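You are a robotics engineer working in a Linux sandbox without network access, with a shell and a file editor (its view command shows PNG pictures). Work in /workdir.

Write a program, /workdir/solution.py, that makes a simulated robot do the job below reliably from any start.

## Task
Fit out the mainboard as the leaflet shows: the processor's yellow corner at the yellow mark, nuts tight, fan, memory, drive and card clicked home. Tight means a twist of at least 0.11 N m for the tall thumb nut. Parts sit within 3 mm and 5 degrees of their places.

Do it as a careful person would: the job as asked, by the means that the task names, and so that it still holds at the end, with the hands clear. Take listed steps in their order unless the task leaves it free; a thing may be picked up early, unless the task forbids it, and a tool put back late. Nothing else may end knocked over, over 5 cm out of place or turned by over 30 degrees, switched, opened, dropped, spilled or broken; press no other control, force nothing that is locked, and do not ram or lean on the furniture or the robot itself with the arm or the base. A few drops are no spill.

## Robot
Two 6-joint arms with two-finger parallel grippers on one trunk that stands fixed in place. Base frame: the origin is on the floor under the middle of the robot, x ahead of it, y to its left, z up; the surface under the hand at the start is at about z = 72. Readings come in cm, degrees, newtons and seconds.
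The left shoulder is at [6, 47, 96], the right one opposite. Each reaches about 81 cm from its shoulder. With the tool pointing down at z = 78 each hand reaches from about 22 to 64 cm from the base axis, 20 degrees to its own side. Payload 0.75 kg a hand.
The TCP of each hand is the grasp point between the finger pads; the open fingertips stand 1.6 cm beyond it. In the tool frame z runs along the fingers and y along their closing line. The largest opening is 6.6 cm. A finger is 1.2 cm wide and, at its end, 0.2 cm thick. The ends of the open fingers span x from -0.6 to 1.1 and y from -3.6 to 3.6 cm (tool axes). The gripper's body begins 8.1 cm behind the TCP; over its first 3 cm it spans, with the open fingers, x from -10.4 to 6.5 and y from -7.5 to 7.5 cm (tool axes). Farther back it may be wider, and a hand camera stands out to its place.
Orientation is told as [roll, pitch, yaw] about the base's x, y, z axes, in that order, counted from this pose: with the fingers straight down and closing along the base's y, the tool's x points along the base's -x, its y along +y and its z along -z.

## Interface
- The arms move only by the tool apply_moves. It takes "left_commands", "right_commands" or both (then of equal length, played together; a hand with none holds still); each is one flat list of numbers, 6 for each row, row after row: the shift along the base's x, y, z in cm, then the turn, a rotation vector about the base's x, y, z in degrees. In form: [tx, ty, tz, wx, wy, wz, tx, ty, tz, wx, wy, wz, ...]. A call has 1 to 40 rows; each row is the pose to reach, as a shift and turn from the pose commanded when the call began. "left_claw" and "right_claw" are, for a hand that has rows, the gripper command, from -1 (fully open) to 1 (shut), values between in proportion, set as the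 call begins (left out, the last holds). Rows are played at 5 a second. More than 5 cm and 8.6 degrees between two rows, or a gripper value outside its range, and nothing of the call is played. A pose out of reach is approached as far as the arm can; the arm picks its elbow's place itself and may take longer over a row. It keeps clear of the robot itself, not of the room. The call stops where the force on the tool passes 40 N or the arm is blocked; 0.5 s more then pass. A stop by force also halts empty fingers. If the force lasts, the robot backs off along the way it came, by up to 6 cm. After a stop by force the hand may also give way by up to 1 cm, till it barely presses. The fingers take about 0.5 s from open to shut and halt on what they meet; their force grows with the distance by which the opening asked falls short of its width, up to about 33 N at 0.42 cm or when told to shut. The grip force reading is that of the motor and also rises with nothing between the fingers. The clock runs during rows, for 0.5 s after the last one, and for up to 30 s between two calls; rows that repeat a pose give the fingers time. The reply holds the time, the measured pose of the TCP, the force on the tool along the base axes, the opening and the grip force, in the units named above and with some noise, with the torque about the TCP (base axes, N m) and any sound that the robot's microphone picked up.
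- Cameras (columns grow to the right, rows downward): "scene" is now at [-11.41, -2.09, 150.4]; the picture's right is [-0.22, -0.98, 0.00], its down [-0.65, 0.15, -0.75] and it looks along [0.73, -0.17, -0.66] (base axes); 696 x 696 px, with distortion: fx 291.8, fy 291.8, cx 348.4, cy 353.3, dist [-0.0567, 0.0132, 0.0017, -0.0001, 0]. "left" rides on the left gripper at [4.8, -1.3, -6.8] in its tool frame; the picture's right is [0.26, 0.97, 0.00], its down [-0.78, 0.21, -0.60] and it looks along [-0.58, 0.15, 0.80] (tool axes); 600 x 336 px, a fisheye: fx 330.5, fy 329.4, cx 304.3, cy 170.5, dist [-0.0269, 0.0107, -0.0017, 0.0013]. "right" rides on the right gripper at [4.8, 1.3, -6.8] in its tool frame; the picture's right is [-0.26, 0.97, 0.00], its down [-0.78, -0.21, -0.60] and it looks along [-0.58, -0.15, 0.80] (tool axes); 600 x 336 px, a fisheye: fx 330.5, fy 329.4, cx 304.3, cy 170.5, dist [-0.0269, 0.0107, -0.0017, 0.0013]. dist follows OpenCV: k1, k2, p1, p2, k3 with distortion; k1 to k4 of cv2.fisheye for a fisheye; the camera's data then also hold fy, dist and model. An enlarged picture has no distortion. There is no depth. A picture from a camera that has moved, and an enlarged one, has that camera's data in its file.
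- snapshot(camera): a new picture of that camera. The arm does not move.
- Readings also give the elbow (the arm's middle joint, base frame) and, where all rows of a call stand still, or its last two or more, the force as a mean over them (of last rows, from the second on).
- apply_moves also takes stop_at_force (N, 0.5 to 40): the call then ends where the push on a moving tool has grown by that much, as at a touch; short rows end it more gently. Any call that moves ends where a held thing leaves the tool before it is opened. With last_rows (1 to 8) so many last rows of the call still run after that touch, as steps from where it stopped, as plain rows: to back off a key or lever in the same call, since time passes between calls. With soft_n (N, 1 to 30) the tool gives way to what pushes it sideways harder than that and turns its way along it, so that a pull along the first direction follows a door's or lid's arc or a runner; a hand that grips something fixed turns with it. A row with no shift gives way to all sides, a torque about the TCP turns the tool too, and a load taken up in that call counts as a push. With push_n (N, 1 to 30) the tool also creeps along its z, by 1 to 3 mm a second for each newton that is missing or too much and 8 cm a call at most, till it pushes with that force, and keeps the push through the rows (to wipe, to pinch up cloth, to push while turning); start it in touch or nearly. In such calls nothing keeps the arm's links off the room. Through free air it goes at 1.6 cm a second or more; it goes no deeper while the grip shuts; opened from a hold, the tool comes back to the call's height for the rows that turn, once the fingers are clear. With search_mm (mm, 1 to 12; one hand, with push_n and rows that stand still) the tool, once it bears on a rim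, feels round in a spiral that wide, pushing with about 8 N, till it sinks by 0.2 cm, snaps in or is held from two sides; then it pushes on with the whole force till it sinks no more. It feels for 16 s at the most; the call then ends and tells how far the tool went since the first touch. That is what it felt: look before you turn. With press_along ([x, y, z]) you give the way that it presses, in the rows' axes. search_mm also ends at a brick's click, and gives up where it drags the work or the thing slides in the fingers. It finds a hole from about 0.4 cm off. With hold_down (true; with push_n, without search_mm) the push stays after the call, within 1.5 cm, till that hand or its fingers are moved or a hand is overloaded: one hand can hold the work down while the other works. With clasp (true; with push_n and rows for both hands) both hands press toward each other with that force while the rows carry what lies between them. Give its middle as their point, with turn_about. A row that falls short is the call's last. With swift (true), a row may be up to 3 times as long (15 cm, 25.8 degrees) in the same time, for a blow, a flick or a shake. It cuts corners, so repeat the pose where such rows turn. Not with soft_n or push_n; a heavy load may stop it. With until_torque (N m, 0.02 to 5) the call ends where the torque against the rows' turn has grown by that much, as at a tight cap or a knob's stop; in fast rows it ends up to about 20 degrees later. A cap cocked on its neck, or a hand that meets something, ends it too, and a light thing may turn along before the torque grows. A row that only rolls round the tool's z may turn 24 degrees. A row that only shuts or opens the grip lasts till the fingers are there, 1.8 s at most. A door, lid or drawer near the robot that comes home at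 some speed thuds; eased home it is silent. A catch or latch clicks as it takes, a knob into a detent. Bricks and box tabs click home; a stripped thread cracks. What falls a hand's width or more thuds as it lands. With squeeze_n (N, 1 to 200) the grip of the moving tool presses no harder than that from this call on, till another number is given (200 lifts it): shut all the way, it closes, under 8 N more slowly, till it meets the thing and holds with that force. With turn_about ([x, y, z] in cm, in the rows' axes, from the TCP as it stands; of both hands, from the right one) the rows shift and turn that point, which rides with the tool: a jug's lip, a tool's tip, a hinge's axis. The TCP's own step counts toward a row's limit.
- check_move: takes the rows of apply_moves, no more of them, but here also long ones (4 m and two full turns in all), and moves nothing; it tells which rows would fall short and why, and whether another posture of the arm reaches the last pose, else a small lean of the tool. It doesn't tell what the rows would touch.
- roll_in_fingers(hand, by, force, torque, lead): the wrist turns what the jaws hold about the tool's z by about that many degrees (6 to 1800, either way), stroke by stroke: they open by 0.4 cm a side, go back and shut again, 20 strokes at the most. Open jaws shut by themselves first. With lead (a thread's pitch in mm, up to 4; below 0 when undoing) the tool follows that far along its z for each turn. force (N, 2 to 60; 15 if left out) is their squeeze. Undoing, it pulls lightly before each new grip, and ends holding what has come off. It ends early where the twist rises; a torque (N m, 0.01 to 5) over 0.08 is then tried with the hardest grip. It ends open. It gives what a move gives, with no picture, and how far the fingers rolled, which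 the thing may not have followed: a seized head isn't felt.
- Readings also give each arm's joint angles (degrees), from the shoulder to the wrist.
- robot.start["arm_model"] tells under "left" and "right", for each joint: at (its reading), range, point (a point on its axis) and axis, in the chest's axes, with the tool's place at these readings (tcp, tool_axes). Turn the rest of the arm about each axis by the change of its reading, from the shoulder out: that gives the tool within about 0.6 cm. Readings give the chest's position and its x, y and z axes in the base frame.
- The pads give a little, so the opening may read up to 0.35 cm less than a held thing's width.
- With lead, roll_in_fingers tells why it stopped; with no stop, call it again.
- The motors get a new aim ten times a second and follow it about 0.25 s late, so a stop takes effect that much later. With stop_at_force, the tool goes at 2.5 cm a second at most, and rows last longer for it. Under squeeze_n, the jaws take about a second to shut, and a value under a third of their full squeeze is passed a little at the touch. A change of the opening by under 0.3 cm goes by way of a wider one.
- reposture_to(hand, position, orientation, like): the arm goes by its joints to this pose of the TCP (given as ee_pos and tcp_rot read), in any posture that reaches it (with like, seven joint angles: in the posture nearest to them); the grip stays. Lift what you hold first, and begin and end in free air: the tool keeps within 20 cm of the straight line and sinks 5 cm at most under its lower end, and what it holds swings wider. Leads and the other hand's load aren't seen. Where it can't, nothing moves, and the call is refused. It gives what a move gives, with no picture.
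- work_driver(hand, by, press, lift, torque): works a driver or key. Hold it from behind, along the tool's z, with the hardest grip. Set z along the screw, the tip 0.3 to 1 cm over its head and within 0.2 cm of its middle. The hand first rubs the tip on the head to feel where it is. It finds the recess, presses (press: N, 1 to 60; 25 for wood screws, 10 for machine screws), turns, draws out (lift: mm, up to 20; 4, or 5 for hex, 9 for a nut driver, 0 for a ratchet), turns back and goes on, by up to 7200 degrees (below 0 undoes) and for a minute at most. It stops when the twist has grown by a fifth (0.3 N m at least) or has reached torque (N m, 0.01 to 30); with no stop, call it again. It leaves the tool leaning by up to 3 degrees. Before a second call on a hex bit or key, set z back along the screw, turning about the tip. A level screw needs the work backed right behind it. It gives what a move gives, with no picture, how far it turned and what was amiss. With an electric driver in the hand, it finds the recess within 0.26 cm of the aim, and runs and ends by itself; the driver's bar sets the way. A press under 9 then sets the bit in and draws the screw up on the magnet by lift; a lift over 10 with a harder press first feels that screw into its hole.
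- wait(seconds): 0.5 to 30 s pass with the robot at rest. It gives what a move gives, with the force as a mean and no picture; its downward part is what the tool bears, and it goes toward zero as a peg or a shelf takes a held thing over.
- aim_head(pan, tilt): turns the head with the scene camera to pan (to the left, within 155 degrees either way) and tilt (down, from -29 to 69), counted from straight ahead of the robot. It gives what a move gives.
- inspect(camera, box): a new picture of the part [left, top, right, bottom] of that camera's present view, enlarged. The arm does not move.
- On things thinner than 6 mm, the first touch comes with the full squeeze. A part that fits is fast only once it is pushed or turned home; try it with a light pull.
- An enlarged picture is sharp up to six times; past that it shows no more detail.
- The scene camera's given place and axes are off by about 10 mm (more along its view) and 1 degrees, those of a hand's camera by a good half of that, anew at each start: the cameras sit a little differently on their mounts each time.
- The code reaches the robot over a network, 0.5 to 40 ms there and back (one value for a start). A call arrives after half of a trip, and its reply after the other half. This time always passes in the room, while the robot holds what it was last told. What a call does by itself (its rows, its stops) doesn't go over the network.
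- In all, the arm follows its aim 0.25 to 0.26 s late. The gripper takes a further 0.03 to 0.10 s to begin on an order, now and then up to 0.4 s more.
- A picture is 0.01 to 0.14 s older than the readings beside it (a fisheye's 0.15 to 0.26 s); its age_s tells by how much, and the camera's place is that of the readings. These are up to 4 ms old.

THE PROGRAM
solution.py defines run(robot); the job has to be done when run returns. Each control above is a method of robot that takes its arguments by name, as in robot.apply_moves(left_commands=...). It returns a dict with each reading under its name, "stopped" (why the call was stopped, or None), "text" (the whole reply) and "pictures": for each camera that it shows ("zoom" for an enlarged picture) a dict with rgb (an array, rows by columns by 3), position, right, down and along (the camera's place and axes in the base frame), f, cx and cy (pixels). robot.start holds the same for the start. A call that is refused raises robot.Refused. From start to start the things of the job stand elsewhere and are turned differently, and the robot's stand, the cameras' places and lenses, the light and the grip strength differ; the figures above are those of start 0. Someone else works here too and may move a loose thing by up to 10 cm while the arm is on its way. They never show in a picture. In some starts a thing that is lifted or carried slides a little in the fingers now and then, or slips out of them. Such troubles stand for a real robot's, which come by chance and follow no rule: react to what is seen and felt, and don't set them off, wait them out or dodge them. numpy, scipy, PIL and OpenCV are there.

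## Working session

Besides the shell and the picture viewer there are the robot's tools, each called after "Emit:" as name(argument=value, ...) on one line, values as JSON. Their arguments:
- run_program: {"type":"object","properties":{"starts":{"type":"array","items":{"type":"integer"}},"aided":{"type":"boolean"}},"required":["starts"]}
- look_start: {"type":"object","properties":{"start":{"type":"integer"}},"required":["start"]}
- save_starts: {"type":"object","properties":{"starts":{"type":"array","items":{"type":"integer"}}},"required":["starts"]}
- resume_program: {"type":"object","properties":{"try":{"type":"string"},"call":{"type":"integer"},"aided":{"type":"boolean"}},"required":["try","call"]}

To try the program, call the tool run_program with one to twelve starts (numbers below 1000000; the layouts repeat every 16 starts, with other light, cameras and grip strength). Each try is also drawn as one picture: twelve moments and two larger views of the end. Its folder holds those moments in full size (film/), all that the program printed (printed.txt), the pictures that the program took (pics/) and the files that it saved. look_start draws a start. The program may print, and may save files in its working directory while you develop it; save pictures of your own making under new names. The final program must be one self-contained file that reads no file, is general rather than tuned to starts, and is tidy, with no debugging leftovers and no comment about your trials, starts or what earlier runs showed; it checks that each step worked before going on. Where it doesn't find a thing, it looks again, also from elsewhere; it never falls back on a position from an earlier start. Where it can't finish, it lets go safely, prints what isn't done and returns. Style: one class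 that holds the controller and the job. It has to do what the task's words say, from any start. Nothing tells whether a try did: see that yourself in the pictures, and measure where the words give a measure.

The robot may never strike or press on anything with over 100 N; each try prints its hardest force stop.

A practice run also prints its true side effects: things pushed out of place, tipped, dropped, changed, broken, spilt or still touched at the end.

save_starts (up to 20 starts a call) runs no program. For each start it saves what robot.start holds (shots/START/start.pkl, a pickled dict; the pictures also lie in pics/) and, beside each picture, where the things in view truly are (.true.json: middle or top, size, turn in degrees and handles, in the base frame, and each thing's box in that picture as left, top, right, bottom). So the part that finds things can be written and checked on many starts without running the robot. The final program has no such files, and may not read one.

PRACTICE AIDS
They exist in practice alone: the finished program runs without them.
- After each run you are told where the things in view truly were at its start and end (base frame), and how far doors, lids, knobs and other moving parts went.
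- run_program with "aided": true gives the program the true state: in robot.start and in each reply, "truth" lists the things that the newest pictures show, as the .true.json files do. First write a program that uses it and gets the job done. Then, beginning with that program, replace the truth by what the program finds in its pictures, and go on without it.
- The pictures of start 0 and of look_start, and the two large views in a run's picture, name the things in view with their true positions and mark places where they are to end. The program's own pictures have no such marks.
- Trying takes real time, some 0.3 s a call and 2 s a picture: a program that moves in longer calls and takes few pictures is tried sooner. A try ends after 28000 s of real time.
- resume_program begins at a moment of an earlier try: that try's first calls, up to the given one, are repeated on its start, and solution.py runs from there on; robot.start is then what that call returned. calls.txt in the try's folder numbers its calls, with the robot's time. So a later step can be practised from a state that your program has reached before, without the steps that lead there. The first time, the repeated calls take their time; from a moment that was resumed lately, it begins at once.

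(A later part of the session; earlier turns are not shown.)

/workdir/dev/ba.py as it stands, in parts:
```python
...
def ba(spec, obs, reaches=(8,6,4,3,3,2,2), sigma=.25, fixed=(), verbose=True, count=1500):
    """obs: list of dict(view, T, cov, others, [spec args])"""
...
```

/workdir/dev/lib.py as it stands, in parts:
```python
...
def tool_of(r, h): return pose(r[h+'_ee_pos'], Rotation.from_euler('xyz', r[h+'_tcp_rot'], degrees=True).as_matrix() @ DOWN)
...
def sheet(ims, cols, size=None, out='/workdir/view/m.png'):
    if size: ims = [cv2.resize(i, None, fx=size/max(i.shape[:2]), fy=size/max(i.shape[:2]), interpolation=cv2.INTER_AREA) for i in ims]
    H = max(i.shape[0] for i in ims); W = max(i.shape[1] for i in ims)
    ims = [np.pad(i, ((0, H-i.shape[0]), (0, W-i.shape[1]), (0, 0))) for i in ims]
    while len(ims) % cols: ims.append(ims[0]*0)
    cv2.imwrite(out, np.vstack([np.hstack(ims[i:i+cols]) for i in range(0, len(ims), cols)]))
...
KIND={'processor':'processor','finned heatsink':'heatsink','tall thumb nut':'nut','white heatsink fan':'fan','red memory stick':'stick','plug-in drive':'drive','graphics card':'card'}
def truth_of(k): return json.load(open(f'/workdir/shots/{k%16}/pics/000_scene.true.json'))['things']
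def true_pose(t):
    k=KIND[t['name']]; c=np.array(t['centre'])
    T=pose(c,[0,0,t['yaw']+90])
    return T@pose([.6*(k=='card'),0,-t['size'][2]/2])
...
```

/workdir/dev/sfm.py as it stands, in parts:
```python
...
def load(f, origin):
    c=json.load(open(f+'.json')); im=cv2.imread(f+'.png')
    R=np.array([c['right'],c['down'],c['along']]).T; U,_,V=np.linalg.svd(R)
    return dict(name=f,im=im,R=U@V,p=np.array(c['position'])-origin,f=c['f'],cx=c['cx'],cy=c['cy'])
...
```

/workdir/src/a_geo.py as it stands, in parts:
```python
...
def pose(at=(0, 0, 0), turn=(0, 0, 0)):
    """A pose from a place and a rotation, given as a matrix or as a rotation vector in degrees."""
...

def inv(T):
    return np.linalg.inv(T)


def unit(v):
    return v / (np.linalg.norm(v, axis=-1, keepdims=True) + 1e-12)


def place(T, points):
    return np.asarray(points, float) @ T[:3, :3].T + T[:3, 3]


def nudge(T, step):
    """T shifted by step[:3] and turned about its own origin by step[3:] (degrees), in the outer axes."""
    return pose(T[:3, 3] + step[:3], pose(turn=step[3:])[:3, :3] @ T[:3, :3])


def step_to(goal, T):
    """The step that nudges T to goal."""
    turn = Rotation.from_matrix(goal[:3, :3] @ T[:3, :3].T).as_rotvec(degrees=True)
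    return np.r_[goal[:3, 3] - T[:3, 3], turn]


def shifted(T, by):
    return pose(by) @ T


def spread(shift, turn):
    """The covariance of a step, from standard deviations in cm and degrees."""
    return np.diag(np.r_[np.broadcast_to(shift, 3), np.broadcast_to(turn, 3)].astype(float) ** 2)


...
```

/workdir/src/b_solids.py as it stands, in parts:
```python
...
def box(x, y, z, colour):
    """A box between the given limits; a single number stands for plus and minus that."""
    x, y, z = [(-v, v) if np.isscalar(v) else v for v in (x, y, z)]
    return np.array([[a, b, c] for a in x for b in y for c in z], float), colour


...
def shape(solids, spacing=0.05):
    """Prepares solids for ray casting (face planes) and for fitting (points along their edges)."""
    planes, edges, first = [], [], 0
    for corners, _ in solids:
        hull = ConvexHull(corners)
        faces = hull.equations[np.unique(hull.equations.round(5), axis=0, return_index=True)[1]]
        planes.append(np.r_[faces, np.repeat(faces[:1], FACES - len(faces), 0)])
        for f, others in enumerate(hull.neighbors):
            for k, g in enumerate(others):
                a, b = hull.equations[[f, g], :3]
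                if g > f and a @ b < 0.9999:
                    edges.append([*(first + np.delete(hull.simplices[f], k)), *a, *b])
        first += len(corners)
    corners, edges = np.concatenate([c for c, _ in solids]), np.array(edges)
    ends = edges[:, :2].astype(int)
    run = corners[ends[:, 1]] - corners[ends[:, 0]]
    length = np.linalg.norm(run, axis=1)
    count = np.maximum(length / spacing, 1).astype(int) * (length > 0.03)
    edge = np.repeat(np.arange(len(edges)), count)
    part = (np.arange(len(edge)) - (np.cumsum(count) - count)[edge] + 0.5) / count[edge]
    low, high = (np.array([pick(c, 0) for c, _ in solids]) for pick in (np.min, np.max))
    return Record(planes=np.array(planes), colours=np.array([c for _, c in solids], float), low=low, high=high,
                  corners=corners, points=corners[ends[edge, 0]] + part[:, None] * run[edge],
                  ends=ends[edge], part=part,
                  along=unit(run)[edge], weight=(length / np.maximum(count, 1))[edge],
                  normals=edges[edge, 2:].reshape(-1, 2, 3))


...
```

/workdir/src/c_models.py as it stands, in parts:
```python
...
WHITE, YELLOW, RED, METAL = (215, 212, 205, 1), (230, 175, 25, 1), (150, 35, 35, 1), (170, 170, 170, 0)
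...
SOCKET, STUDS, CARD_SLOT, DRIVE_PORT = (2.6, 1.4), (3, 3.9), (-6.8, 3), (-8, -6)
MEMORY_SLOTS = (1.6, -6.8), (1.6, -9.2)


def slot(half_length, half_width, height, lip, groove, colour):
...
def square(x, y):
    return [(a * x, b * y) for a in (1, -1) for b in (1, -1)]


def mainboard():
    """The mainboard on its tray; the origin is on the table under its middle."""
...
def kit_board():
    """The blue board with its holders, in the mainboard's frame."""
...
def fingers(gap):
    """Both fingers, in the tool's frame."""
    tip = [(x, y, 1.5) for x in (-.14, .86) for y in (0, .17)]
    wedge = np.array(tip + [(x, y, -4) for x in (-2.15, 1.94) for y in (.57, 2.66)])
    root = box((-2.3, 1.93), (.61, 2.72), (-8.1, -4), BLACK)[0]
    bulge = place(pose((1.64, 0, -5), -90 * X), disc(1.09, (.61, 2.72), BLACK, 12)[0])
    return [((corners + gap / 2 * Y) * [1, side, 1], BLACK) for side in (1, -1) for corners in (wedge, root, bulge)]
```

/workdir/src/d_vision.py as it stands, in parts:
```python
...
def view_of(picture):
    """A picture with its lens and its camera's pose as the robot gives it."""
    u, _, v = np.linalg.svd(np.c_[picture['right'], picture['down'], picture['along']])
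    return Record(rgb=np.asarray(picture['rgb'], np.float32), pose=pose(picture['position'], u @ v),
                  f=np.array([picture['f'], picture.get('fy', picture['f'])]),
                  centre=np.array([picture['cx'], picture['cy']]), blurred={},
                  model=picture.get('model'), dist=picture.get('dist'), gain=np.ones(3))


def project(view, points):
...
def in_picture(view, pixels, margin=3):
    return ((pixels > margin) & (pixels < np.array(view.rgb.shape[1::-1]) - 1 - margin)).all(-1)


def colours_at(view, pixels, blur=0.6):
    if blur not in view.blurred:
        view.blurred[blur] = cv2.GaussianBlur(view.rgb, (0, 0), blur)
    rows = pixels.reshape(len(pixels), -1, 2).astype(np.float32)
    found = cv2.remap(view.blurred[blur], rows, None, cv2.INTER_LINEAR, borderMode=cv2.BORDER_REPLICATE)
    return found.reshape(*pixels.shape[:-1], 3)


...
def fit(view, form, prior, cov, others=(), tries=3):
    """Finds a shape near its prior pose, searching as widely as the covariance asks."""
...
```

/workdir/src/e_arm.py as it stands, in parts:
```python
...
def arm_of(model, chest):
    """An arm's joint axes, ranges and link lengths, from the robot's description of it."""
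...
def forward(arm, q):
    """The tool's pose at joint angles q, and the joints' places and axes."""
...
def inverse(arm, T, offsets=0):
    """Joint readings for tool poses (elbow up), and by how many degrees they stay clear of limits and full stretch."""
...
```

```bash
cd /workdir && cat > src/f_class.py <<'E'


# ---------------------------------------------------------------- the controller and the job

OPEN = 6.6
SLACK = np.array([.1, 1.1, .42, .15, .22, .15])
# What is unknown of each arm: its base's pose, its joints' zeros, its camera's mount, and a rest that varies with posture.
BASE, ZEROS, MOUNT_ERROR, REST = (slice(k, k + 6) for k in (0, 6, 12, 18))
ERRORS = np.r_[1.2, 1.2, 1.2, .2, .2, 1.2, 1.5, 1, 1, 3, 2, 3, .4, .4, .8, .6, .6, .6, .07, .07, .07, .2, .2, .2]


class Fitter:
    """Fits out the mainboard. It works in the mainboard's frame, and learns each arm's errors from its pictures."""

    def __init__(self, robot):
        self.robot, self.reply = robot, robot.start
        self.scene = view_of(robot.start['pictures']['scene'])
        self.base = np.eye(4)
        self.bench = shape(mainboard() + kit_board())
        self.things = []
        chest = pose(self.reply['chest position'], np.transpose(self.reply['chest axes']))
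        self.left, self.right = self.hands = [self.new_hand(side, chest) for side in ('left', 'right')]

    def new_hand(self, side, chest):
        arm, camera = arm_of(self.reply['arm_model'][side], chest), view_of(self.reply['pictures'][side])
        tool = self.read_tool(side)
        return Record(side=side, arm=arm, camera=camera, mount=inv(tool) @ camera.pose, aim=tool,
                      q=inverse(arm, tool)[0], lead=np.zeros(6), slack=SLACK.copy(), gap=OPEN, held=None,
                      error=np.zeros(24), doubt=np.diag(ERRORS ** 2), seen_at=np.zeros(6))

    # ------------------------------------------------------------ where the hands are

    def read_tool(self, side):
        turn = Rotation.from_euler('xyz', self.reply[side + '_tcp_rot'], degrees=True).as_matrix()
        return pose(self.reply[side + '_ee_pos'], turn @ DOWN)

    def tool(self, hand, q=None, error=None):
        """The true pose of the tool at the given (or present) joint readings."""
        q, error = hand.q if q is None else q, hand.error if error is None else error
        return offset(error[BASE]) @ self.base @ forward(hand.arm, q + error[ZEROS])[0] @ offset(error[REST])

    def joints(self, hand, T):
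        """The joint readings at which the tool truly is at T, and the room that the arm has there."""
        flange = inv(offset(hand.error[BASE]) @ self.base) @ T @ inv(offset(hand.error[REST]))
        return inverse(hand.arm, flange, hand.error[ZEROS])

    def eye(self, hand, error=None):
        """The pose of the hand's camera in the tool's frame."""
        return hand.mount @ offset((hand.error if error is None else error)[MOUNT_ERROR])

    # ------------------------------------------------------------ moving

    def command(self, paths, **options):
        """Plays rows of joint aims for one hand or both, and takes in the readings."""
        length = max(len(path) for _, path in paths)
        for first in range(0, length, 40):
            for hand, path in paths:
                aims = [forward(hand.arm, path[min(k, len(path) - 1)])[0] for k in range(first, min(first + 40, length))]
                options[hand.side + '_commands'] = np.ravel([step_to(T, hand.aim) for T in aims]).tolist()
                options[hand.side + '_claw'] = 1 - 2 * hand.gap / OPEN
                hand.aim = aims[-1]
            self.reply = self.robot.apply_moves(**options)
            for hand in self.hands:
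                hand.q = inverse(hand.arm, self.read_tool(hand.side))[0]
            if self.reply['stopped'] or 'out of reach' in self.reply['text']:
                for hand, _ in paths:
                    hand.aim, hand.lead = self.read_tool(hand.side), np.zeros(6)
                return False
        return True

    def lead_rows(self, hand, path, exact):
        """Rows that draw the joints along a path in spite of their dead bands; exact ones take up the slack first."""
        steps = np.diff([hand.q, *path], axis=0)
        leads = np.sign(steps) * hand.slack * (np.abs(steps).sum(0) > 0.05)
        before = [hand.q + leads[0]] * 2 if exact and len(path) > 1 else []
        hand.lead = leads[-1]
        return [*before, *(path + leads)]

    def follow(self, hand, path, exact=False, **options):
        """Moves through free air along joint rows, and comes to rest with the joints unloaded."""
        rows = self.lead_rows(hand, path, exact)
        heading, hand.lead = np.sign(hand.lead), np.zeros(6)
        if not self.command([(hand, rows + [rows[-1]] * (2 if exact else 1) + [path[-1]])], **options):
            return False
        miss = hand.q - path[-1]
        hand.aim = forward(hand.arm, path[-1] + 0.6 * miss)[0]
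        if exact:
            hand.slack = (hand.slack - 0.2 * heading * miss.clip(-.4, .4)).clip(0.5 * SLACK, 1.6 * SLACK)
        return True

    def straight(self, hand, goal, speed, start=None):
        """Joint rows for a straight line of the tool, at a speed in cm a second."""
        start = self.tool(hand) if start is None else start
        step = step_to(goal, start)
        count = int(max(np.linalg.norm(step[:3]) * 5 / speed, np.linalg.norm(step[3:]) / 6)) + 1
        return self.joints(hand, np.array([nudge(start, step * (k + 1) / count) for k in range(count)]))[0]

    def slide(self, hand, goal, speed=4):
        return self.follow(hand, self.straight(hand, goal, speed), exact=speed < 10)

    def settle(self, hand, goal, point=TIP, within=0.05):
        """Corrects the tool's pose till a point in its frame is well placed."""
        for _ in range(6):
            now = self.tool(hand)
            miss = place(goal, point) - place(now, point)
            if np.linalg.norm(miss * [1, 1, .5]) < within and np.linalg.norm(step_to(goal, now)[3:]) < 12 * within:
                break
            self.slide(hand, goal)

    def sweep(self, hand, start, end):
        """Joint rows between two postures, as few as the limits on a row allow."""
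        for count in range(int(np.abs(end - start).max() / 12) + 1, 200):
            path = np.linspace(start, end, count + 1)
            poses = [forward(hand.arm, q)[0] for q in path]
            steps = np.array([step_to(b, a) for a, b in zip(poses, poses[1:])])
            if np.linalg.norm(steps[:, :3], axis=1).max() < 3.2 and np.linalg.norm(steps[:, 3:], axis=1).max() < 7:
                return path[1:]

    # ------------------------------------------------------------ seeing

    def picture(self, hand, points=None):
        """A picture from a hand's camera, enlarged about the given points, with the camera's pose as known."""
        hand.camera.pose = self.tool(hand) @ self.eye(hand)
        if points is None:
            view = view_of(self.robot.snapshot(camera=hand.side)['pictures'][hand.side])
        else:
            view = view_of(self.robot.inspect(camera=hand.side, box=frame(hand.camera, points))['pictures']['zoom'])
        view.pose = hand.camera.pose
        return view

    def learn(self, hand, view, form, where, others):
        """Fits a shape whose pose in the view depends on the arm's errors, and corrects these."""
        prior = where(hand.error)
        slopes = np.transpose([step_to(where(hand.error + 0.01 * e), prior) / 0.01 for e in np.eye(24)])
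        cov = slopes @ hand.doubt @ slopes.T + spread(0.01, 0.05)
        found = fit(view, form, prior, cov, others)
        if found.support > 0.35 and found.seen > 150:
            gain = hand.doubt @ slopes.T @ inv(cov)
            for _ in range(3):
                hand.error = hand.error + gain @ step_to(found.pose, where(hand.error)) * 0.97
            hand.doubt = hand.doubt - gain @ (cov - found.cov) @ gain.T
            return True
        return False

    def look(self, hand, points=None):
        """Takes a picture and sharpens, from the bench and the fingers in it, what is known of the hand's pose."""
        view = self.picture(hand, points)
        kept = np.exp(-np.abs(hand.q - hand.seen_at).max() / 25 - 0.05)
        fading = np.r_[np.ones(18), np.full(6, kept)]
        hand.error, hand.seen_at = hand.error * fading, hand.q
        hand.doubt = hand.doubt * np.outer(fading, fading) + np.diag((1 - fading ** 2) * ERRORS ** 2)
        jaws = shape(fingers(self.opening(hand)))
        if hand.held is None and hand.doubt[14, 14] > 0.05 ** 2:
            self.learn(hand, view, jaws, lambda error: view.pose @ inv(self.eye(hand, error)), ())
        view.pose = self.tool(hand) @ self.eye(hand)
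        view.jaws = jaws, self.tool(hand)
        view.placed = self.learn(hand, view, self.bench,
                                 lambda error: view.pose @ inv(self.tool(hand, None, error) @ self.eye(hand, error)),
                                 self.in_the_way(view))
        view.pose = self.tool(hand) @ self.eye(hand)
        view.jaws = jaws, self.tool(hand)
        return view

    def opening(self, hand):
        return hand.gap if hand.held is None else self.reply[hand.side + '_finger_gap']

    def pose_of(self, thing):
        holder = next((hand for hand in self.hands if hand.held is thing), None)
        return thing.pose if holder is None else self.tool(holder) @ thing.grip

    def in_the_way(self, view, but=None):
        """The shapes that may hide something in a view."""
        found = [(thing.form, self.pose_of(thing)) for thing in self.things if thing is not but]
        found = [(form, T) for form, T in found if in_picture(view, project(view, place(T, form.corners)), -20).any()]
        return found + ([view.jaws] if view.jaws else [])

    def scene_picture(self, points):
        view = view_of(self.robot.inspect(camera='scene', box=frame(self.scene, points))['pictures']['zoom'])
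        view.pose = self.scene.pose
        return view
E
python3 - <<'E'
s=open('/workdir/src/a_geo.py').read()
s=s.replace('''def inv(T):''','''def offset(step):
    return pose(step[:3], step[3:])


def inv(T):''')
open('/workdir/src/a_geo.py','w').write(s)
s=open('/workdir/src/d_vision.py').read()
s=s.replace("gain=np.ones(3))","gain=np.ones(3), jaws=None)")
s=s.replace('''def colours_at(''','''def frame(view, points):
    """A square box in the picture round the given points, as far as it has room."""
    pixels, size = project(view, np.asarray(points, float)), np.array(view.rgb.shape[1::-1])
    low, high = pixels.min(0).clip(0, size), pixels.max(0).clip(0, size)
    half = np.minimum(max((high - low).max(), size[0] / 12) / 2, size / 2)
    middle = ((low + high) / 2).clip(half, size - half)
    return [int(v) for v in (*(middle - half), *(middle + half))]


def colours_at(''')
open('/workdir/src/d_vision.py','w').write(s)
s=open('/workdir/src/c_models.py').read()
s=s.replace("MEMORY_SLOTS = (1.6, -6.8), (1.6, -9.2)\n","MEMORY_SLOTS = (1.6, -6.8), (1.6, -9.2)\nTIP = np.array([.36, 0, 1.5])\n")
open('/workdir/src/c_models.py','w').write(s)
E
cat > dev/harness.py <<'E'
exec(open('/workdir/dev/lib.py').read())
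exec(compile(''.join(open(f).read() for f in sorted(glob.glob('/workdir/src/[f-y]_*.py'))), 'fitter', 'exec'))
import traceback
class Proxy:
    def __init__(s, robot):
        s.robot, s.start, s.Refused, s.log, s.n = robot, robot.start, robot.Refused, [], 0
        s.file = open('log.txt', 'w'); s.t0 = time.time(); s.now = robot.start.get('time_s', 0)
    def say(s, *a): print(f'[{s.n} {s.now:.0f}s]', *a, file=s.file, flush=True)
    def __getattr__(s, name):
        def call(**k):
            r = getattr(s.robot, name)(**k); s.n += 1; s.now = r.get('time_s', s.now)
            s.log.append((name, k, {a: b for a, b in r.items() if a != 'pictures'}))
            if name not in ('snapshot', 'inspect'):
                odd = [l for l in r['text'].split('\n') if not l.startswith(('time_s', 'left_', 'right_', 'chest', 'head pan', 'left joints allow', 'right joints allow'))]
                if odd: s.say(name, odd)
            return r
        return call
def truth_things(f, truth):
    b = np.array([t['centre'] for t in truth if t['name'] == 'test mainboard'][0]); B = pose([b[0], b[1], 72])
    return B, [(KIND[t['name']], inv(B) @ true_pose(t), t) for t in truth if t['name'] in KIND]
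E
cat > dev/t10.py <<'E'
exec(open('/workdir/dev/harness.py').read())
# offline test of the calibration on recorded pictures
for d,b in (('13',[50.3,2,72]),('12',[40.3,-18,72])):
  L,s=pickle.load(open(f'runs/005_start{d}/log.pkl','rb')); s['pictures']={c:json.load(open(f'runs/005_start{d}/pics/000_{c}.json'))|dict(rgb=np.zeros((336,600,3))) for c in ('left','right','scene')}
  R=Record(start=s); f=Fitter(R); f.base=inv(pose(np.array(b)+[.7,-.7,.7],[0,0,1]))
  for h in f.hands:
    for l in [l for l in L if l['args'].get('camera')==h.side and l['name']=='snapshot'][:7]:
        f.reply=l['last']; h.q=inverse(h.arm,f.read_tool(h.side))[0]; h.gap=round(f.reply[h.side+'_finger_gap']/1.65)*1.65
        R.snapshot=lambda camera: dict(pictures=l['pics'])
        t=time.time(); T0=f.tool(h); v=f.look(h); print(d,h.side,v.placed,step_to(f.tool(h),T0),h.error[12:18],round(time.time()-t,1))
    print(h.error[:12])
E
python3 dev/t10.py
```

```text
13 left True [ 0.72 -0.67  0.47  0.77  0.7   3.1 ] [-0.13  0.44 -1.15 -0.22 -0.52 -0.27] 0.7
13 left True [ 0.09 -0.1   0.08  0.06  0.21  0.61] [-0.13  0.44 -1.15 -0.22 -0.5  -0.26] 0.4
13 left True [ 0.02  0.02 -0.01 -0.13 -0.11 -0.55] [-0.12  0.45 -1.15 -0.15 -0.56 -0.27] 0.4
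13 left True [-0.   -0.03  0.07  0.53 -0.09  0.21] [-0.12  0.45 -1.15 -0.14 -0.55 -0.26] 0.4
13 left True [ 0.03 -0.06 -0.05 -0.06  0.07  0.04] [-0.12  0.45 -1.15 -0.14 -0.56 -0.26] 0.1
13 left True [-0.03 -0.02 -0.03 -0.15 -0.15 -0.14] [-0.12  0.46 -1.15 -0.1  -0.57 -0.26] 0.1
13 left True [ 0.01  0.06  0.01  0.11 -0.05  0.22] [-0.12  0.46 -1.15 -0.1  -0.58 -0.26] 0.1
[ 0.55 -0.94  0.56  0.11  0.01  0.55 -0.44  0.31 -0.54  0.14  0.99  2.26]
13 right True [ 0.78 -1.18  0.85  0.57  1.7   2.01] [-0.02  0.04 -0.79 -0.85 -0.22 -0.34] 0.6
13 right True [ 0.05  0.04 -0.09  0.4  -0.02  0.18] [-0.02  0.04 -0.78 -0.79 -0.25 -0.34] 0.4
13 right True [ 0.02 -0.06  0.03  0.09  0.2   0.33] [-0.01  0.04 -0.78 -0.8  -0.31 -0.35] 0.1
13 right True [ 0.11  0.05 -0.01 -0.51  0.03 -0.19] [ 0.    0.05 -0.78 -0.75 -0.35 -0.36] 0.4
13 right True [ 0.02  0.04 -0.04  0.09 -0.19  0.19] [ 0.    0.05 -0.78 -0.75 -0.35 -0.36] 0.1
13 right True [ 0.05  0.1  -0.06  0.12  0.07 -0.36] [-0.    0.05 -0.78 -0.75 -0.35 -0.36] 0.1
13 right True [-0.07 -0.06  0.07 -0.15 -0.19  0.35] [ 0.    0.05 -0.78 -0.75 -0.35 -0.36] 0.1
[ 0.74 -0.78  0.71 -0.03  0.07  1.23 -0.79 -0.16  0.07  2.41  0.34 -2.65]
12 left True [-0.1  -1.44  0.11  2.21 -2.53  2.14] [ 0.62 -0.49  0.02  0.09 -0.03 -0.17] 0.6
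12 left True [-0.13 -0.11 -0.12 -0.14 -0.12 -0.06] [ 0.62 -0.49  0.02  0.08 -0.05 -0.17] 0.4
12 left True [ 0.09 -0.09  0.11 -0.05  0.16  0.27] [ 0.62 -0.49  0.02  0.07 -0.02 -0.17] 0.1
12 left True [ 0.02  0.14 -0.11 -0.03 -0.03 -0.15] [ 0.62 -0.49  0.02  0.05 -0.02 -0.18] 0.1
12 left True [ 0.    0.03  0.04 -0.1  -0.02  0.01] [ 0.62 -0.49  0.02  0.06 -0.03 -0.18] 0.4
12 left True [-0.02 -0.05  0.01  0.12 -0.17  0.13] [ 0.61 -0.49  0.02  0.06  0.02 -0.17] 0.4
12 left True [-0.01 -0.    0.08  0.3  -0.12  0.04] [ 0.61 -0.48  0.02  0.1   0.05 -0.17] 0.1
[-0.16 -1.37  0.55  0.21 -0.26  0.38  1.08  0.57 -0.56 -5.   -0.42  4.83]
12 right True [ 0.66 -1.27  0.89  0.34  2.75 -2.34] [-0.28 -0.15  0.11  0.16 -0.16 -0.23] 0.6
12 right True [ 0.03  0.13 -0.06 -0.02 -0.31  0.68] [-0.29 -0.15  0.11  0.15 -0.05 -0.23] 0.4
12 right True [ 0.4  -0.08 -0.03 -0.49 -0.44 -0.51] [-0.3  -0.15  0.11  0.14 -0.02 -0.23] 0.4
12 right True [-0.08 -0.03  0.03  0.32  0.08  0.44] [-0.31 -0.15  0.11  0.13  0.04 -0.23] 0.4
12 right True [ 0.02  0.06  0.08  0.08  0.01 -0.07] [-0.31 -0.15  0.11  0.11  0.04 -0.23] 0.4
12 right True [-0.13  0.   -0.08  0.05 -0.22  0.17] [-0.33 -0.15  0.1   0.12  0.15 -0.23] 0.1
12 right True [-0.02  0.07 -0.1  -0.25 -0.37 -0.06] [-0.33 -0.15  0.1   0.1   0.14 -0.22] 0.1
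[ 1.17 -1.06  0.51  0.02 -0.02  0.61 -0.58  0.04 -0.39  2.22  1.89  1.32]
```

```bash
cd /workdir && cat >> src/c_models.py <<'E'


def surroundings():
    """The table, and the leaflet and whatever else stands behind the kit."""
    return [box(90, 90, (-9, 0), WHITE), box((16, 60), 90, (0, 9), WHITE), box((19, 60), 90, (9, 40), WHITE)]


def gripper_points(gap):
    """Points on the outside of a gripper, for collision checks."""
    finger = [(x + k * dx, gap / 2 + y + k * dy, 1.55 - k) for k in (0, .4, .8, 1.3, 2, 3, 4.2, 5.5)
              for x, dx in ((-.2, -.37), (.36, 0), (.92, .2)) for y, dy in ((0, .1), (.2, .45))]
    finger += [(x, gap / 2 + y, z) for x in (-2.3, 2.8) for y in (.6, 2.7) for z in (-5, -8)]
    body = [(x, y, z) for x in (-3.3, 0, 3.3) for y in np.linspace(-7.5, 7.5, 7) for z in (-8.1, -12)]
    body += [(x, y, z) for x in (4, 6.6) for y in (-2.7, 0, 2.7) for z in (-6.3, -9.5)]
    body += [(x, y, z) for x in (-6, -8.2, -10.6) for y in (-2.5, 0, 2.5) for z in (-8.3, -15)]
    body += [(x, y, -23) for x, y in square(4, 4)]
    return np.r_[finger, np.array(finger) * [1, -1, 1], body]
E
cat >> src/b_solids.py <<'E'


def distance(form, T, points, wide=1.0):
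    """How near the points come to the boxes round a shape's solids; level distances count `wide` times less."""
    points = place(inv(T), points)
    scale = np.where(np.abs(T[2, :3]) > 0.7, 1, 1 / wide)
    points = points[(np.maximum(form.low.min(0) - points, points - form.high.max(0)) * scale).max(1) < 3]
    out = np.maximum(form.low - points[:, None], points[:, None] - form.high) * scale
    return np.min(np.linalg.norm(out.clip(0), axis=2) + out.max(2).clip(None, 0), initial=3)
E
python3 - <<'E'
s=open('/workdir/src/f_class.py').read()
s=s.replace('''        self.things = []
''','''        self.room = shape(surroundings(), 50)
        self.things = []
''')
s=s.replace('''    # ------------------------------------------------------------ seeing
''','''    def clearance(self, points, but=(), wide=1.0):
        """How far points are from all that stands on the table."""
        standing = [(thing.form, thing.pose) for thing in self.things
                    if thing.pose is not None and not any(thing is other for other in but)]
        return min(distance(form, T, points, wide) for form, T in [(self.room, np.eye(4)), (self.bench, np.eye(4)), *standing])

    def body(self, hand):
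        """Points on the gripper and on what it holds, in the tool's frame."""
        points = gripper_points(self.opening(hand))
        return points if hand.held is None else np.r_[points, place(hand.held.grip, hand.held.form.hull)]

    def within_reach(self, hand, T):
        """T, drawn toward the shoulder as far as the arm needs."""
        inward = unit((place(self.base, hand.arm.shoulder) - T[:3, 3]) * [1, 1, 0])
        tries = np.array([shifted(T, inward * k) for k in np.arange(0, 15, .25)])
        return tries[np.argmax(self.joints(hand, tries)[1] > 0)]

    def route(self, hand, goal):
        """Joint rows to a pose, as low as keeps the gripper and its load clear on the way."""
        start, body, best = self.tool(hand), self.body(hand), None
        wanted = min(1.2, *(0.8 * self.clearance(place(T, body), wide=2.5) for T in (start, goal)))
        low, high = sorted((start[2, 3], goal[2, 3]))
        for level in (low, high, high + 3, high + 6, high + 10, high + 15):
            up, over = (self.within_reach(hand, shifted(T, max(level - T[2, 3], 0) * Z)) for T in (start, goal))
            path = list(self.sweep(hand, *self.joints(hand, np.array([up, over]))[0]))
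            if level > start[2, 3]:
                path = [*self.straight(hand, up, 12), *path]
            if level > goal[2, 3]:
                path = [*path, *self.straight(hand, goal, 12, over)]
            clear = min(self.clearance(place(self.tool(hand, q), body), wide=2.5) for q in path)
            if best is None or clear > best[0]:
                best = clear, np.array(path)
            if clear >= wanted:
                break
        return best[1]

    def parking(self, hand):
        return self.base @ pose(hand.arm.shoulder + [19, 0, 4], DOWN)

    def park(self, *hands):
        self.command([(hand, self.route(hand, self.parking(hand))) for hand in hands])

    def travel(self, hand, goal):
        """Goes to a pose in free air, after the other hand has made room."""
        other = self.other(hand)
        if other.held is None and np.linalg.norm(step_to(self.tool(other), self.parking(other))[:3]) > 8:
            self.park(other)
        return self.follow(hand, self.route(hand, goal))

    def other(self, hand):
        return self.left if hand is self.right else self.right

    # ------------------------------------------------------------ seeing
''')
open('/workdir/src/f_class.py','w').write(s)
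s=open('/workdir/src/b_solids.py').read()
s=s.replace("    return Record(planes=","    hull = np.unique(np.r_[corners, corners[ends[edge, 0]] + part[:, None] * run[edge]].round(1)[\n        np.unique((np.r_[corners, corners[ends[edge, 0]] + part[:, None] * run[edge]] / 1.2).round(), axis=0, return_index=True)[1]], axis=0)\n    return Record(hull=hull, planes=") if 0 else s
open('/workdir/src/b_solids.py','w').write(s)
E
python3 - <<'E'
s=open('/workdir/src/f_class.py').read()
s=s.replace("place(hand.held.grip, hand.held.form.hull)","place(hand.held.grip, skin(hand.held.form))")
open('/workdir/src/f_class.py','w').write(s)
E
cat >> src/b_solids.py <<'E'


def skin(form):
    """Points on the box round a shape, about a centimetre apart along its edges."""
    low, high = form.low.min(0), form.high.max(0)
    grid = np.stack(np.meshgrid(*(np.linspace(a, b, int(b - a) + 2) for a, b in zip(low, high))), -1).reshape(-1, 3)
    return grid[((grid == low) | (grid == high)).sum(1) > 1]
E
cat > solution.py <<'E'
exec(open('/workdir/dev/harness.py').read())
def aimed(f,h,target,dist,az,el,roll):
    d=pose(turn=[0,0,az])[:3,:3]@[np.cos(el*DEG),0,-np.sin(el*DEG)]
    eye=f.eye(h); ray=eye[:3,:3]@unit(np.array([0,-.42,1]))
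    R=Rotation.align_vectors([d],[DOWN@ray])[0].as_matrix()@DOWN; R=pose(turn=d*roll)[:3,:3]@R
    return pose(target-d*dist-R@eye[:3,3],R)
def run(robot):
    R=Proxy(robot); f=Fitter(R); rng=np.random.default_rng(0)
    B,TH=truth_things(f,robot.start['truth']); f.base=inv(B)
    for k,T,t in TH: f.things.append(Record(kind=k,form=shape(globals()[k]()),pose=T,grip=None))
    f.park(*f.hands); out=[]
    def visit(h,target,dist,azs,els,name,pts):
        for az in azs:
            best=None
            for i in range(400):
                T=aimed(f,h,target,dist+i/100,az+rng.normal()*(5+i/10),rng.uniform(*els),rng.uniform(-180,180))
                q,room=f.joints(h,T)
                if room<5 or T[2,2]>-.6: continue
                c=np.abs(q-h.q).max()+i/3
                if (best is None or c<best[0]) and f.clearance(place(T,f.body(h)))>2.3: best=c,T
            if best is None: R.say('none',name,az); continue
            f.travel(h,best[1]); R.say(name,'miss',step_to(best[1],f.tool(h)))
            T0=f.tool(h); v=f.look(h,pts); R.say(v.placed,step_to(f.tool(h),T0))
            v.blurred={}; v.rgb=v.rgb.astype(np.uint8); v.target=name; v.side=h.side; v.jaws=v.jaws[1]; out.append(v)
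    def cube(c,r): return np.array(c)+r*np.array([[a,b,c] for a in (1,-1) for b in (1,-1) for c in (.5,-.5)])
    try:
        for h in f.hands:
            visit(h,np.array([0,0,3.]),20,[0,-40*(1 if h is f.left else -1)],(55,75),'board',None)
            if h is f.left:
                for k,r,azs in (('processor',3,(0,120,240)),('fan',3.5,(30,150,270)),('heatsink',5,(0,70,140,210,280)),('nut',2.5,(0,120,240))):
                    t=[t for t in f.things if t.kind==k][0]; c=place(t.pose,[0,0,t.form.high[:,2].max()/2])
                    visit(h,c,12+r/2,azs,(35,60),k,cube(c,r))
            else:
                visit(h,np.array([2.6,1.4,3.5]),12,[40,130],(40,60),'socket',cube([2.6,1.4,3.5],2.5))
                for k,r,azs in (('stick',5.5,(0,60,180,250)),('drive',2.5,(0,90,200)),('card',6,(0,60,120,180,290))):
                    t=[t for t in f.things if t.kind==k][0]; c=place(t.pose,[0,0,t.form.high[:,2].max()/2])
                    visit(h,c,12+r,azs,(30,55),k,cube(c,r))
        pickle.dump((out,[(t.kind,t.pose) for t in f.things]),open('views.pkl','wb'))
        h=f.right; h.gap=0
        G=pose([3,-16.5,1.2+1.5+.6],DOWN); f.travel(h,shifted(G,[0,0,4])); f.look(h); f.slide(h,G)
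        for i in range(3): R.say('settle',step_to(G,f.tool(h)),h.slack); f.slide(h,G)
        rec=[]; q0=f.joints(h,G)[0]
        for d in list(np.arange(.2,3.7,.2))+[3,2,1,0,-1]:
            q=f.joints(h,shifted(G,[0,0,-d]))[0]
            if not f.command([(h,[q+np.sign(q-q0)*h.slack]*2)]): break
            R.say(round(d,1),step_to(f.tool(h),G),q-h.q,f.reply['right_force'],f.reply['right_wrist_torque'])
            if abs(d-2.6)<.01 or abs(d-.8)<.01:
                T0=f.tool(h); e,D=h.error.copy(),h.doubt.copy(); h.doubt[REST,REST]=spread(.3,1); v=f.look(h); R.say('true vs model',step_to(f.tool(h),T0)); h.error,h.doubt=e,D
        f.slide(h,shifted(G,[0,0,6]))
    except Exception: traceback.print_exc()
    pickle.dump(R.log,open('log.pkl','wb'))
E
cat > dev/fake.py <<'E'
exec(open('/workdir/dev/harness.py').read())
class Fake:
    """kinematic stand-in, no pictures"""
    Refused=RuntimeError
    def __init__(s,k):
        s.start=pickle.load(open(f'/workdir/shots/{k}/start.pkl','rb')); s.start['truth']=truth_of(k); s.r=dict(s.start); s.r['text']=''; s.cmd={h:tool_of(s.r,h) for h in ('left','right')}; s.t=0
    def apply_moves(s,**k):
        n=0
        for h in s.cmd:
            if h+'_commands' in k:
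                rows=np.reshape(k[h+'_commands'],(-1,6)); n=len(rows); P=[s.cmd[h]]+[nudge(s.cmd[h],r) for r in rows]
                d=np.array([step_to(b,a) for a,b in zip(P,P[1:])]); m=3 if k.get('swift') else 1
                assert np.linalg.norm(d[:,:3],axis=1).max()<5*m and np.linalg.norm(d[:,3:],axis=1).max()<8.6*m,d
                s.cmd[h]=P[-1]; s.r[h+'_ee_pos']=P[-1][:3,3]; s.r[h+'_tcp_rot']=Rotation.from_matrix(P[-1][:3,:3]@DOWN).as_euler('xyz',degrees=True)
        s.t+=n*.2+.5; s.r['time_s']=s.t; return dict(s.r)
    def snapshot(s,camera): return dict(pictures={camera:s.start['pictures'][camera]|dict(rgb=np.zeros((336,600,3)))})
    def inspect(s,camera,box): return dict(pictures={'zoom':s.start['pictures'][camera]|dict(rgb=np.zeros((336,600,3)))})
if __name__=='__main__':
    os.makedirs('/tmp/fake',exist_ok=True); os.chdir('/tmp/fake'); exec(open('/workdir/solution.py').read()); r=Fake(int(sys.argv[1])); run(r); print(r.t)
E
time python3 dev/fake.py 12; grep -c . /tmp/fake/log.txt; grep none /tmp/fake/log.txt
```

```text
171.10000000000014
155
real	0m19.846s
user	0m31.646s
sys	0m0.408s
```

Emit:
run_program(starts=[12], aided=true)

```text
start 12: the program ran to its end; ended at 169 s after 87 calls; force stops 4, the hardest at 44 N; side effects: mb card is still touched; picture: runs/008_start12/film.png
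truly, at the start (base frame, cm): processor middle [37.0, 1.0, 74.4], turned -90.0 degrees; finned heatsink middle [46.6, 15.3, 74.6], turned 15.0 degrees; tall thumb nut middle [24.7, 0.4, 73.9], turned 51.0 degrees; tall thumb nut middle [23.9, 7.8, 73.9], turned -114.0 degrees; tall thumb nut middle [32.7, 14.8, 75.1], turned -4.0 degrees; tall thumb nut middle [24.8, 17.5, 73.9], turned 79.0 degrees; white heatsink fan middle [44.1, 2.9, 73.9], turned 26.0 degrees; red memory stick middle [29.9, -41.5, 75.0], turned -180.0 degrees; red memory stick middle [34.9, -41.5, 75.0], turned -180.0 degrees; plug-in drive middle [32.5, -53.0, 75.0], turned -90.0 degrees; graphics card middle [43.8, -42.0, 76.7], turned -90.0 degrees; test mainboard middle [40.3, -18.0, 75.6], turned -90.0 degrees; blue kit board middle [38.5, -18.0, 73.2], turned -90.0 degrees; mainboard leaflet middle [66.0, -4.7, 85.7], turned -94.0 degrees
truly, at the end (base frame, cm): processor middle [37.0, 1.0, 74.4], turned -90.0 degrees; finned heatsink middle [46.6, 15.3, 74.6], turned 15.0 degrees; tall thumb nut middle [24.7, 0.4, 73.9], turned 51.0 degrees; tall thumb nut middle [23.9, 7.8, 73.9], turned -114.0 degrees; tall thumb nut middle [32.7, 14.8, 75.1], turned -4.0 degrees; tall thumb nut middle [24.8, 17.5, 73.9], turned 79.0 degrees; white heatsink fan middle [44.1, 2.9, 73.9], turned 26.0 degrees; red memory stick middle [29.9, -41.5, 75.0], turned 180.0 degrees; red memory stick middle [34.9, -41.5, 75.0], turned 180.0 degrees; plug-in drive middle [32.5, -53.0, 75.0], turned -90.0 degrees; graphics card middle [43.5, -42.8, 77.7], turned -87.0 degrees; blue kit board middle [38.5, -18.0, 73.2], turned -90.0 degrees; test mainboard middle [40.3, -18.0, 75.6], turned -90.0 degrees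; computer mouse middle [65.4, -45.9, 74.1], turned -94.0 degrees; blue brush middle [27.0, 56.3, 72.3], turned -82.0 degrees; plastic spudger middle [31.0, 56.0, 72.2], turned -94.0 degrees
```

```bash
cd /workdir; cut -c1-190 runs/008_start12/log.txt | awk 'NR<16 || NR>56'
```

```text
[2 11s] board miss [ 0.23 -0.41  0.55 -1.09  0.52 -0.57]
[3 11s] True [-0.76 -1.04 -0.18  0.27 -2.65  0.85]
[4 13s] board miss [ 0.12 -0.16  0.54 -1.01  0.05 -0.55]
[5 13s] True [ 0.03 -0.07 -0.02  0.15  0.03  0.  ]
[6 16s] processor miss [ 0.02 -0.11 -0.26  0.05 -1.2   0.65]
[7 16s] True [ 0.23 -0.15  0.17 -0.45 -0.59 -0.21]
[8 21s] processor miss [-0.02  0.46 -1.68 -0.5   1.28 -0.68]
[9 21s] True [-0.13  0.52 -0.39 -0.48 -0.49 -0.2 ]
[10 25s] processor miss [ 0.28 -0.26  0.63 -2.17 -0.7  -0.06]
[11 25s] True [-0.06 -0.2   0.08  0.31  1.37 -0.51]
[12 30s] fan miss [ 0.05 -0.35  0.45 -1.11 -2.21 -0.02]
[13 30s] True [ 0.16 -0.04  0.15 -0.14  0.06 -0.12]
[14 38s] fan miss [ 0.01 -0.07  0.92 -2.71 -1.43 -0.09]
[15 38s] True [ 0.13 -0.03  0.49 -0.1   0.01 -0.21]
[16 41s] fan miss [-0.14 -0.11 -0.04 -2.19 -0.22 -0.06]
[55 118s] drive miss [ 0.02  0.08  0.53 -0.56 -0.76  0.5 ]
[56 118s] True [-0.03  0.03  0.    0.58 -0.23  0.3 ]
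[57 122s] card miss [-0.02  0.02  0.04  0.94 -0.56 -0.13]
[58 122s] True [-0.19 -0.06  0.31 -0.56 -0.28 -0.74]
[59 124s] card miss [ 0.07 -0.04  0.2  -0.22 -0.56 -0.06]
[60 124s] True [ 0.14  0.15 -0.16 -0.1   0.45  0.22]
[61 128s] card miss [-0.16  0.1   0.28 -1.51 -1.26 -0.22]
[62 128s] True [ 0.05  0.08 -0.07 -0.58  0.46 -0.02]
[63 133s] card miss [-0.04  0.13 -0.42 -0.48 -1.21 -0.57]
[64 133s] True [-0.03  0.09 -0.01 -0.35  0.14  0.32]
[65 134s] card miss [-0.03 -0.01 -0.07 -0.21 -0.64 -0.24]
[66 134s] True [ 0.01  0.06  0.01 -0.04  0.24 -0.21]
[67 144s] apply_moves ['stops so far: 1, the hardest at 44 N', 'stopped in row 38 (right hand): the force on the tool passed its limit at 44 N (the readings are from after the stop); the com
[69 147s] apply_moves ['stops so far: 1, the hardest at 44 N']
[69 147s] settle [-1.39 -1.8  -2.55 -2.28  4.35 -1.87] [0.16 1.18 0.5  0.23 0.14 0.07]
[70 149s] apply_moves ['stops so far: 2, the hardest at 44 N', 'stopped in row 7 (right hand): the force on the tool passed its limit at 42 N (the readings are from after the stop); the comm
[70 149s] settle [-1.26 -1.96 -2.47 -1.87  4.06 -2.35] [0.16 1.18 0.5  0.23 0.14 0.07]
[71 151s] apply_moves ['stops so far: 2, the hardest at 44 N']
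[71 151s] settle [-1.13 -1.93 -2.26 -2.06  3.96 -2.25] [0.16 1.26 0.58 0.24 0.22 0.16]
[72 153s] apply_moves ['stops so far: 3, the hardest at 44 N', 'stopped in row 7 (right hand): the force on the tool passed its limit at 43 N (the readings are from after the stop); the comm
[73 154s] apply_moves ['stops so far: 3, the hardest at 44 N']
[73 154s] 0.2 [ 1.42  2.1   1.78  1.83 -3.97  2.13] [-1.95  2.14  1.37 -0.6   0.85  0.64] [-6.6, 11.9, 25.7] [-0.78, 0.04, 0.05]
[74 155s] apply_moves ['stops so far: 3, the hardest at 44 N']
[74 155s] 0.4 [ 1.44  2.1   1.77  1.83 -3.97  2.13] [-1.94  2.41  1.4  -0.6   0.55  0.66] [-3.1, 13.4, 26.2] [-0.96, 0.33, 0.07]
[75 156s] apply_moves ['stops so far: 3, the hardest at 44 N']
[75 156s] 0.6 [ 1.55  2.13  1.69  1.94 -4.17  2.13] [-1.92  2.54  1.46 -0.67  0.58  0.73] [-5.3, 11.8, 29.4] [-0.96, 0.37, 0.0]
[76 157s] apply_moves ['stops so far: 3, the hardest at 44 N']
[76 157s] 0.8 [ 1.62  2.12  1.59  2.04 -4.36  2.13] [-1.85  2.72  1.4  -0.74  0.68  0.86] [-4.8, 13.8, 29.5] [-1.04, 0.3, 0.01]
[77 157s] true vs model [-0.01 -0.21  0.18 -1.03 -0.65 -0.38]
[78 158s] apply_moves ['stops so far: 3, the hardest at 44 N']
[78 158s] 1.0 [ 1.73  2.15  1.54  2.05 -4.66  2.12] [-1.88  2.92  1.42 -0.58  0.75  0.69] [-3.4, 14.0, 30.6] [-1.09, 0.3, 0.05]
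[79 159s] apply_moves ['stops so far: 3, the hardest at 44 N']
[79 159s] 1.2 [ 1.81  2.21  1.48  2.16 -4.76  2.13] [-1.88  3.07  1.52 -0.7   0.62  0.79] [-4.5, 13.1, 33.0] [-1.13, 0.32, 0.0]
[80 160s] apply_moves ['stops so far: 3, the hardest at 44 N']
[80 160s] 1.4 [ 1.15  2.    0.07  1.64 -3.09  0.88] [-1.91  1.5   1.27 -0.77  0.69 -0.42] [-0.3, 15.8, 21.5] [-0.99, 0.32, -0.15]
[81 161s] apply_moves ['stops so far: 3, the hardest at 44 N']
[81 161s] 1.6 [ 1.09  1.98 -0.06  1.75 -2.89  1.18] [-1.83  1.64  1.23 -1.11  0.45  0.24] [-3.9, 16.1, 24.3] [-1.1, 0.39, -0.12]
[82 162s] apply_moves ['stops so far: 3, the hardest at 44 N']
[82 162s] 1.8 [ 1.06  1.99 -0.28  1.74 -2.9   1.17] [-1.85  1.65  1.15 -1.09  0.52  0.19] [-1.1, 16.4, 23.1] [-1.14, 0.38, -0.11]
[83 163s] apply_moves ['stops so far: 3, the hardest at 44 N']
[83 163s] 2.0 [ 1.06  1.98 -0.38  1.84 -2.89  1.17] [-1.8   1.83  1.07 -1.27  0.45  0.39] [-2.5, 15.4, 25.2] [-1.28, 0.43, -0.12]
[84 164s] apply_moves ['stops so far: 3, the hardest at 44 N']
[84 164s] 2.2 [ 1.09  1.98 -0.4   1.83 -2.99  0.97] [-1.82  2.11  1.03 -1.18  0.3   0.1 ] [-1.9, 15.6, 30.8] [-1.28, 0.54, -0.27]
[85 165s] apply_moves ['stops so far: 3, the hardest at 44 N']
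[85 165s] 2.4 [ 1.1   1.98 -0.41  1.82 -2.99  0.87] [-1.82  2.4   1.02 -1.17  0.02 -0.01] [-4.2, 15.6, 33.2] [-1.44, 0.49, -0.26]
[86 166s] apply_moves ['stops so far: 4, the hardest at 44 N', 'stopped in row 2 (right hand): the force on the tool passed its limit at 40 N (the readings are from after the stop); the comm
[87 169s] apply_moves ['stops so far: 4, the hardest at 44 N']
```

```bash
cd /workdir; cat > dev/t11.py <<'E'
exec(open('/workdir/dev/ba.py').read())
V,TH=pickle.load(open('runs/008_start12/views.pkl','rb'))
for v in V: v.rgb=v.rgb.astype(np.float32)
print([(i,v.target) for i,v in enumerate(V)])
ks=sys.argv[1:]; ims=[]
for v in V:
    if v.target in ks:
        T=[T for k,T in TH if k==v.target][0]
        ims.append((255*(v.rgb[...,::-1]/255)**.7).astype(np.uint8))
sheet(ims,4,450)
E
python3 dev/t11.py processor fan heatsink nut socket && echo ok
```

```text
[(0, 'board'), (1, 'board'), (2, 'processor'), (3, 'processor'), (4, 'processor'), (5, 'fan'), (6, 'fan'), (7, 'fan'), (8, 'heatsink'), (9, 'heatsink'), (10, 'heatsink'), (11, 'heatsink'), (12, 'heatsink'), (13, 'nut'), (14, 'nut'), (15, 'nut'), (16, 'board'), (17, 'board'), (18, 'socket'), (19, 'socket'), (20, 'stick'), (21, 'stick'), (22, 'stick'), (23, 'stick'), (24, 'drive'), (25, 'drive'), (26, 'drive'), (27, 'card'), (28, 'card'), (29, 'card'), (30, 'card'), (31, 'card')]Traceback (most recent call last):
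  File "/workdir/dev/t11.py", line 8, in <module>
    T=[T for k,T in TH if k==v.target][0]
      ~~~~~~~~~~~~~~~~~~~~~~~~~~~~~~~~^^^
IndexError: list index out of range
```

```bash
cd /workdir; sed -i '/T=\[T for k,T in TH/d; /^print/d' dev/t11.py; python3 dev/t11.py processor fan heatsink nut socket && echo ok
```

```text
ok
```

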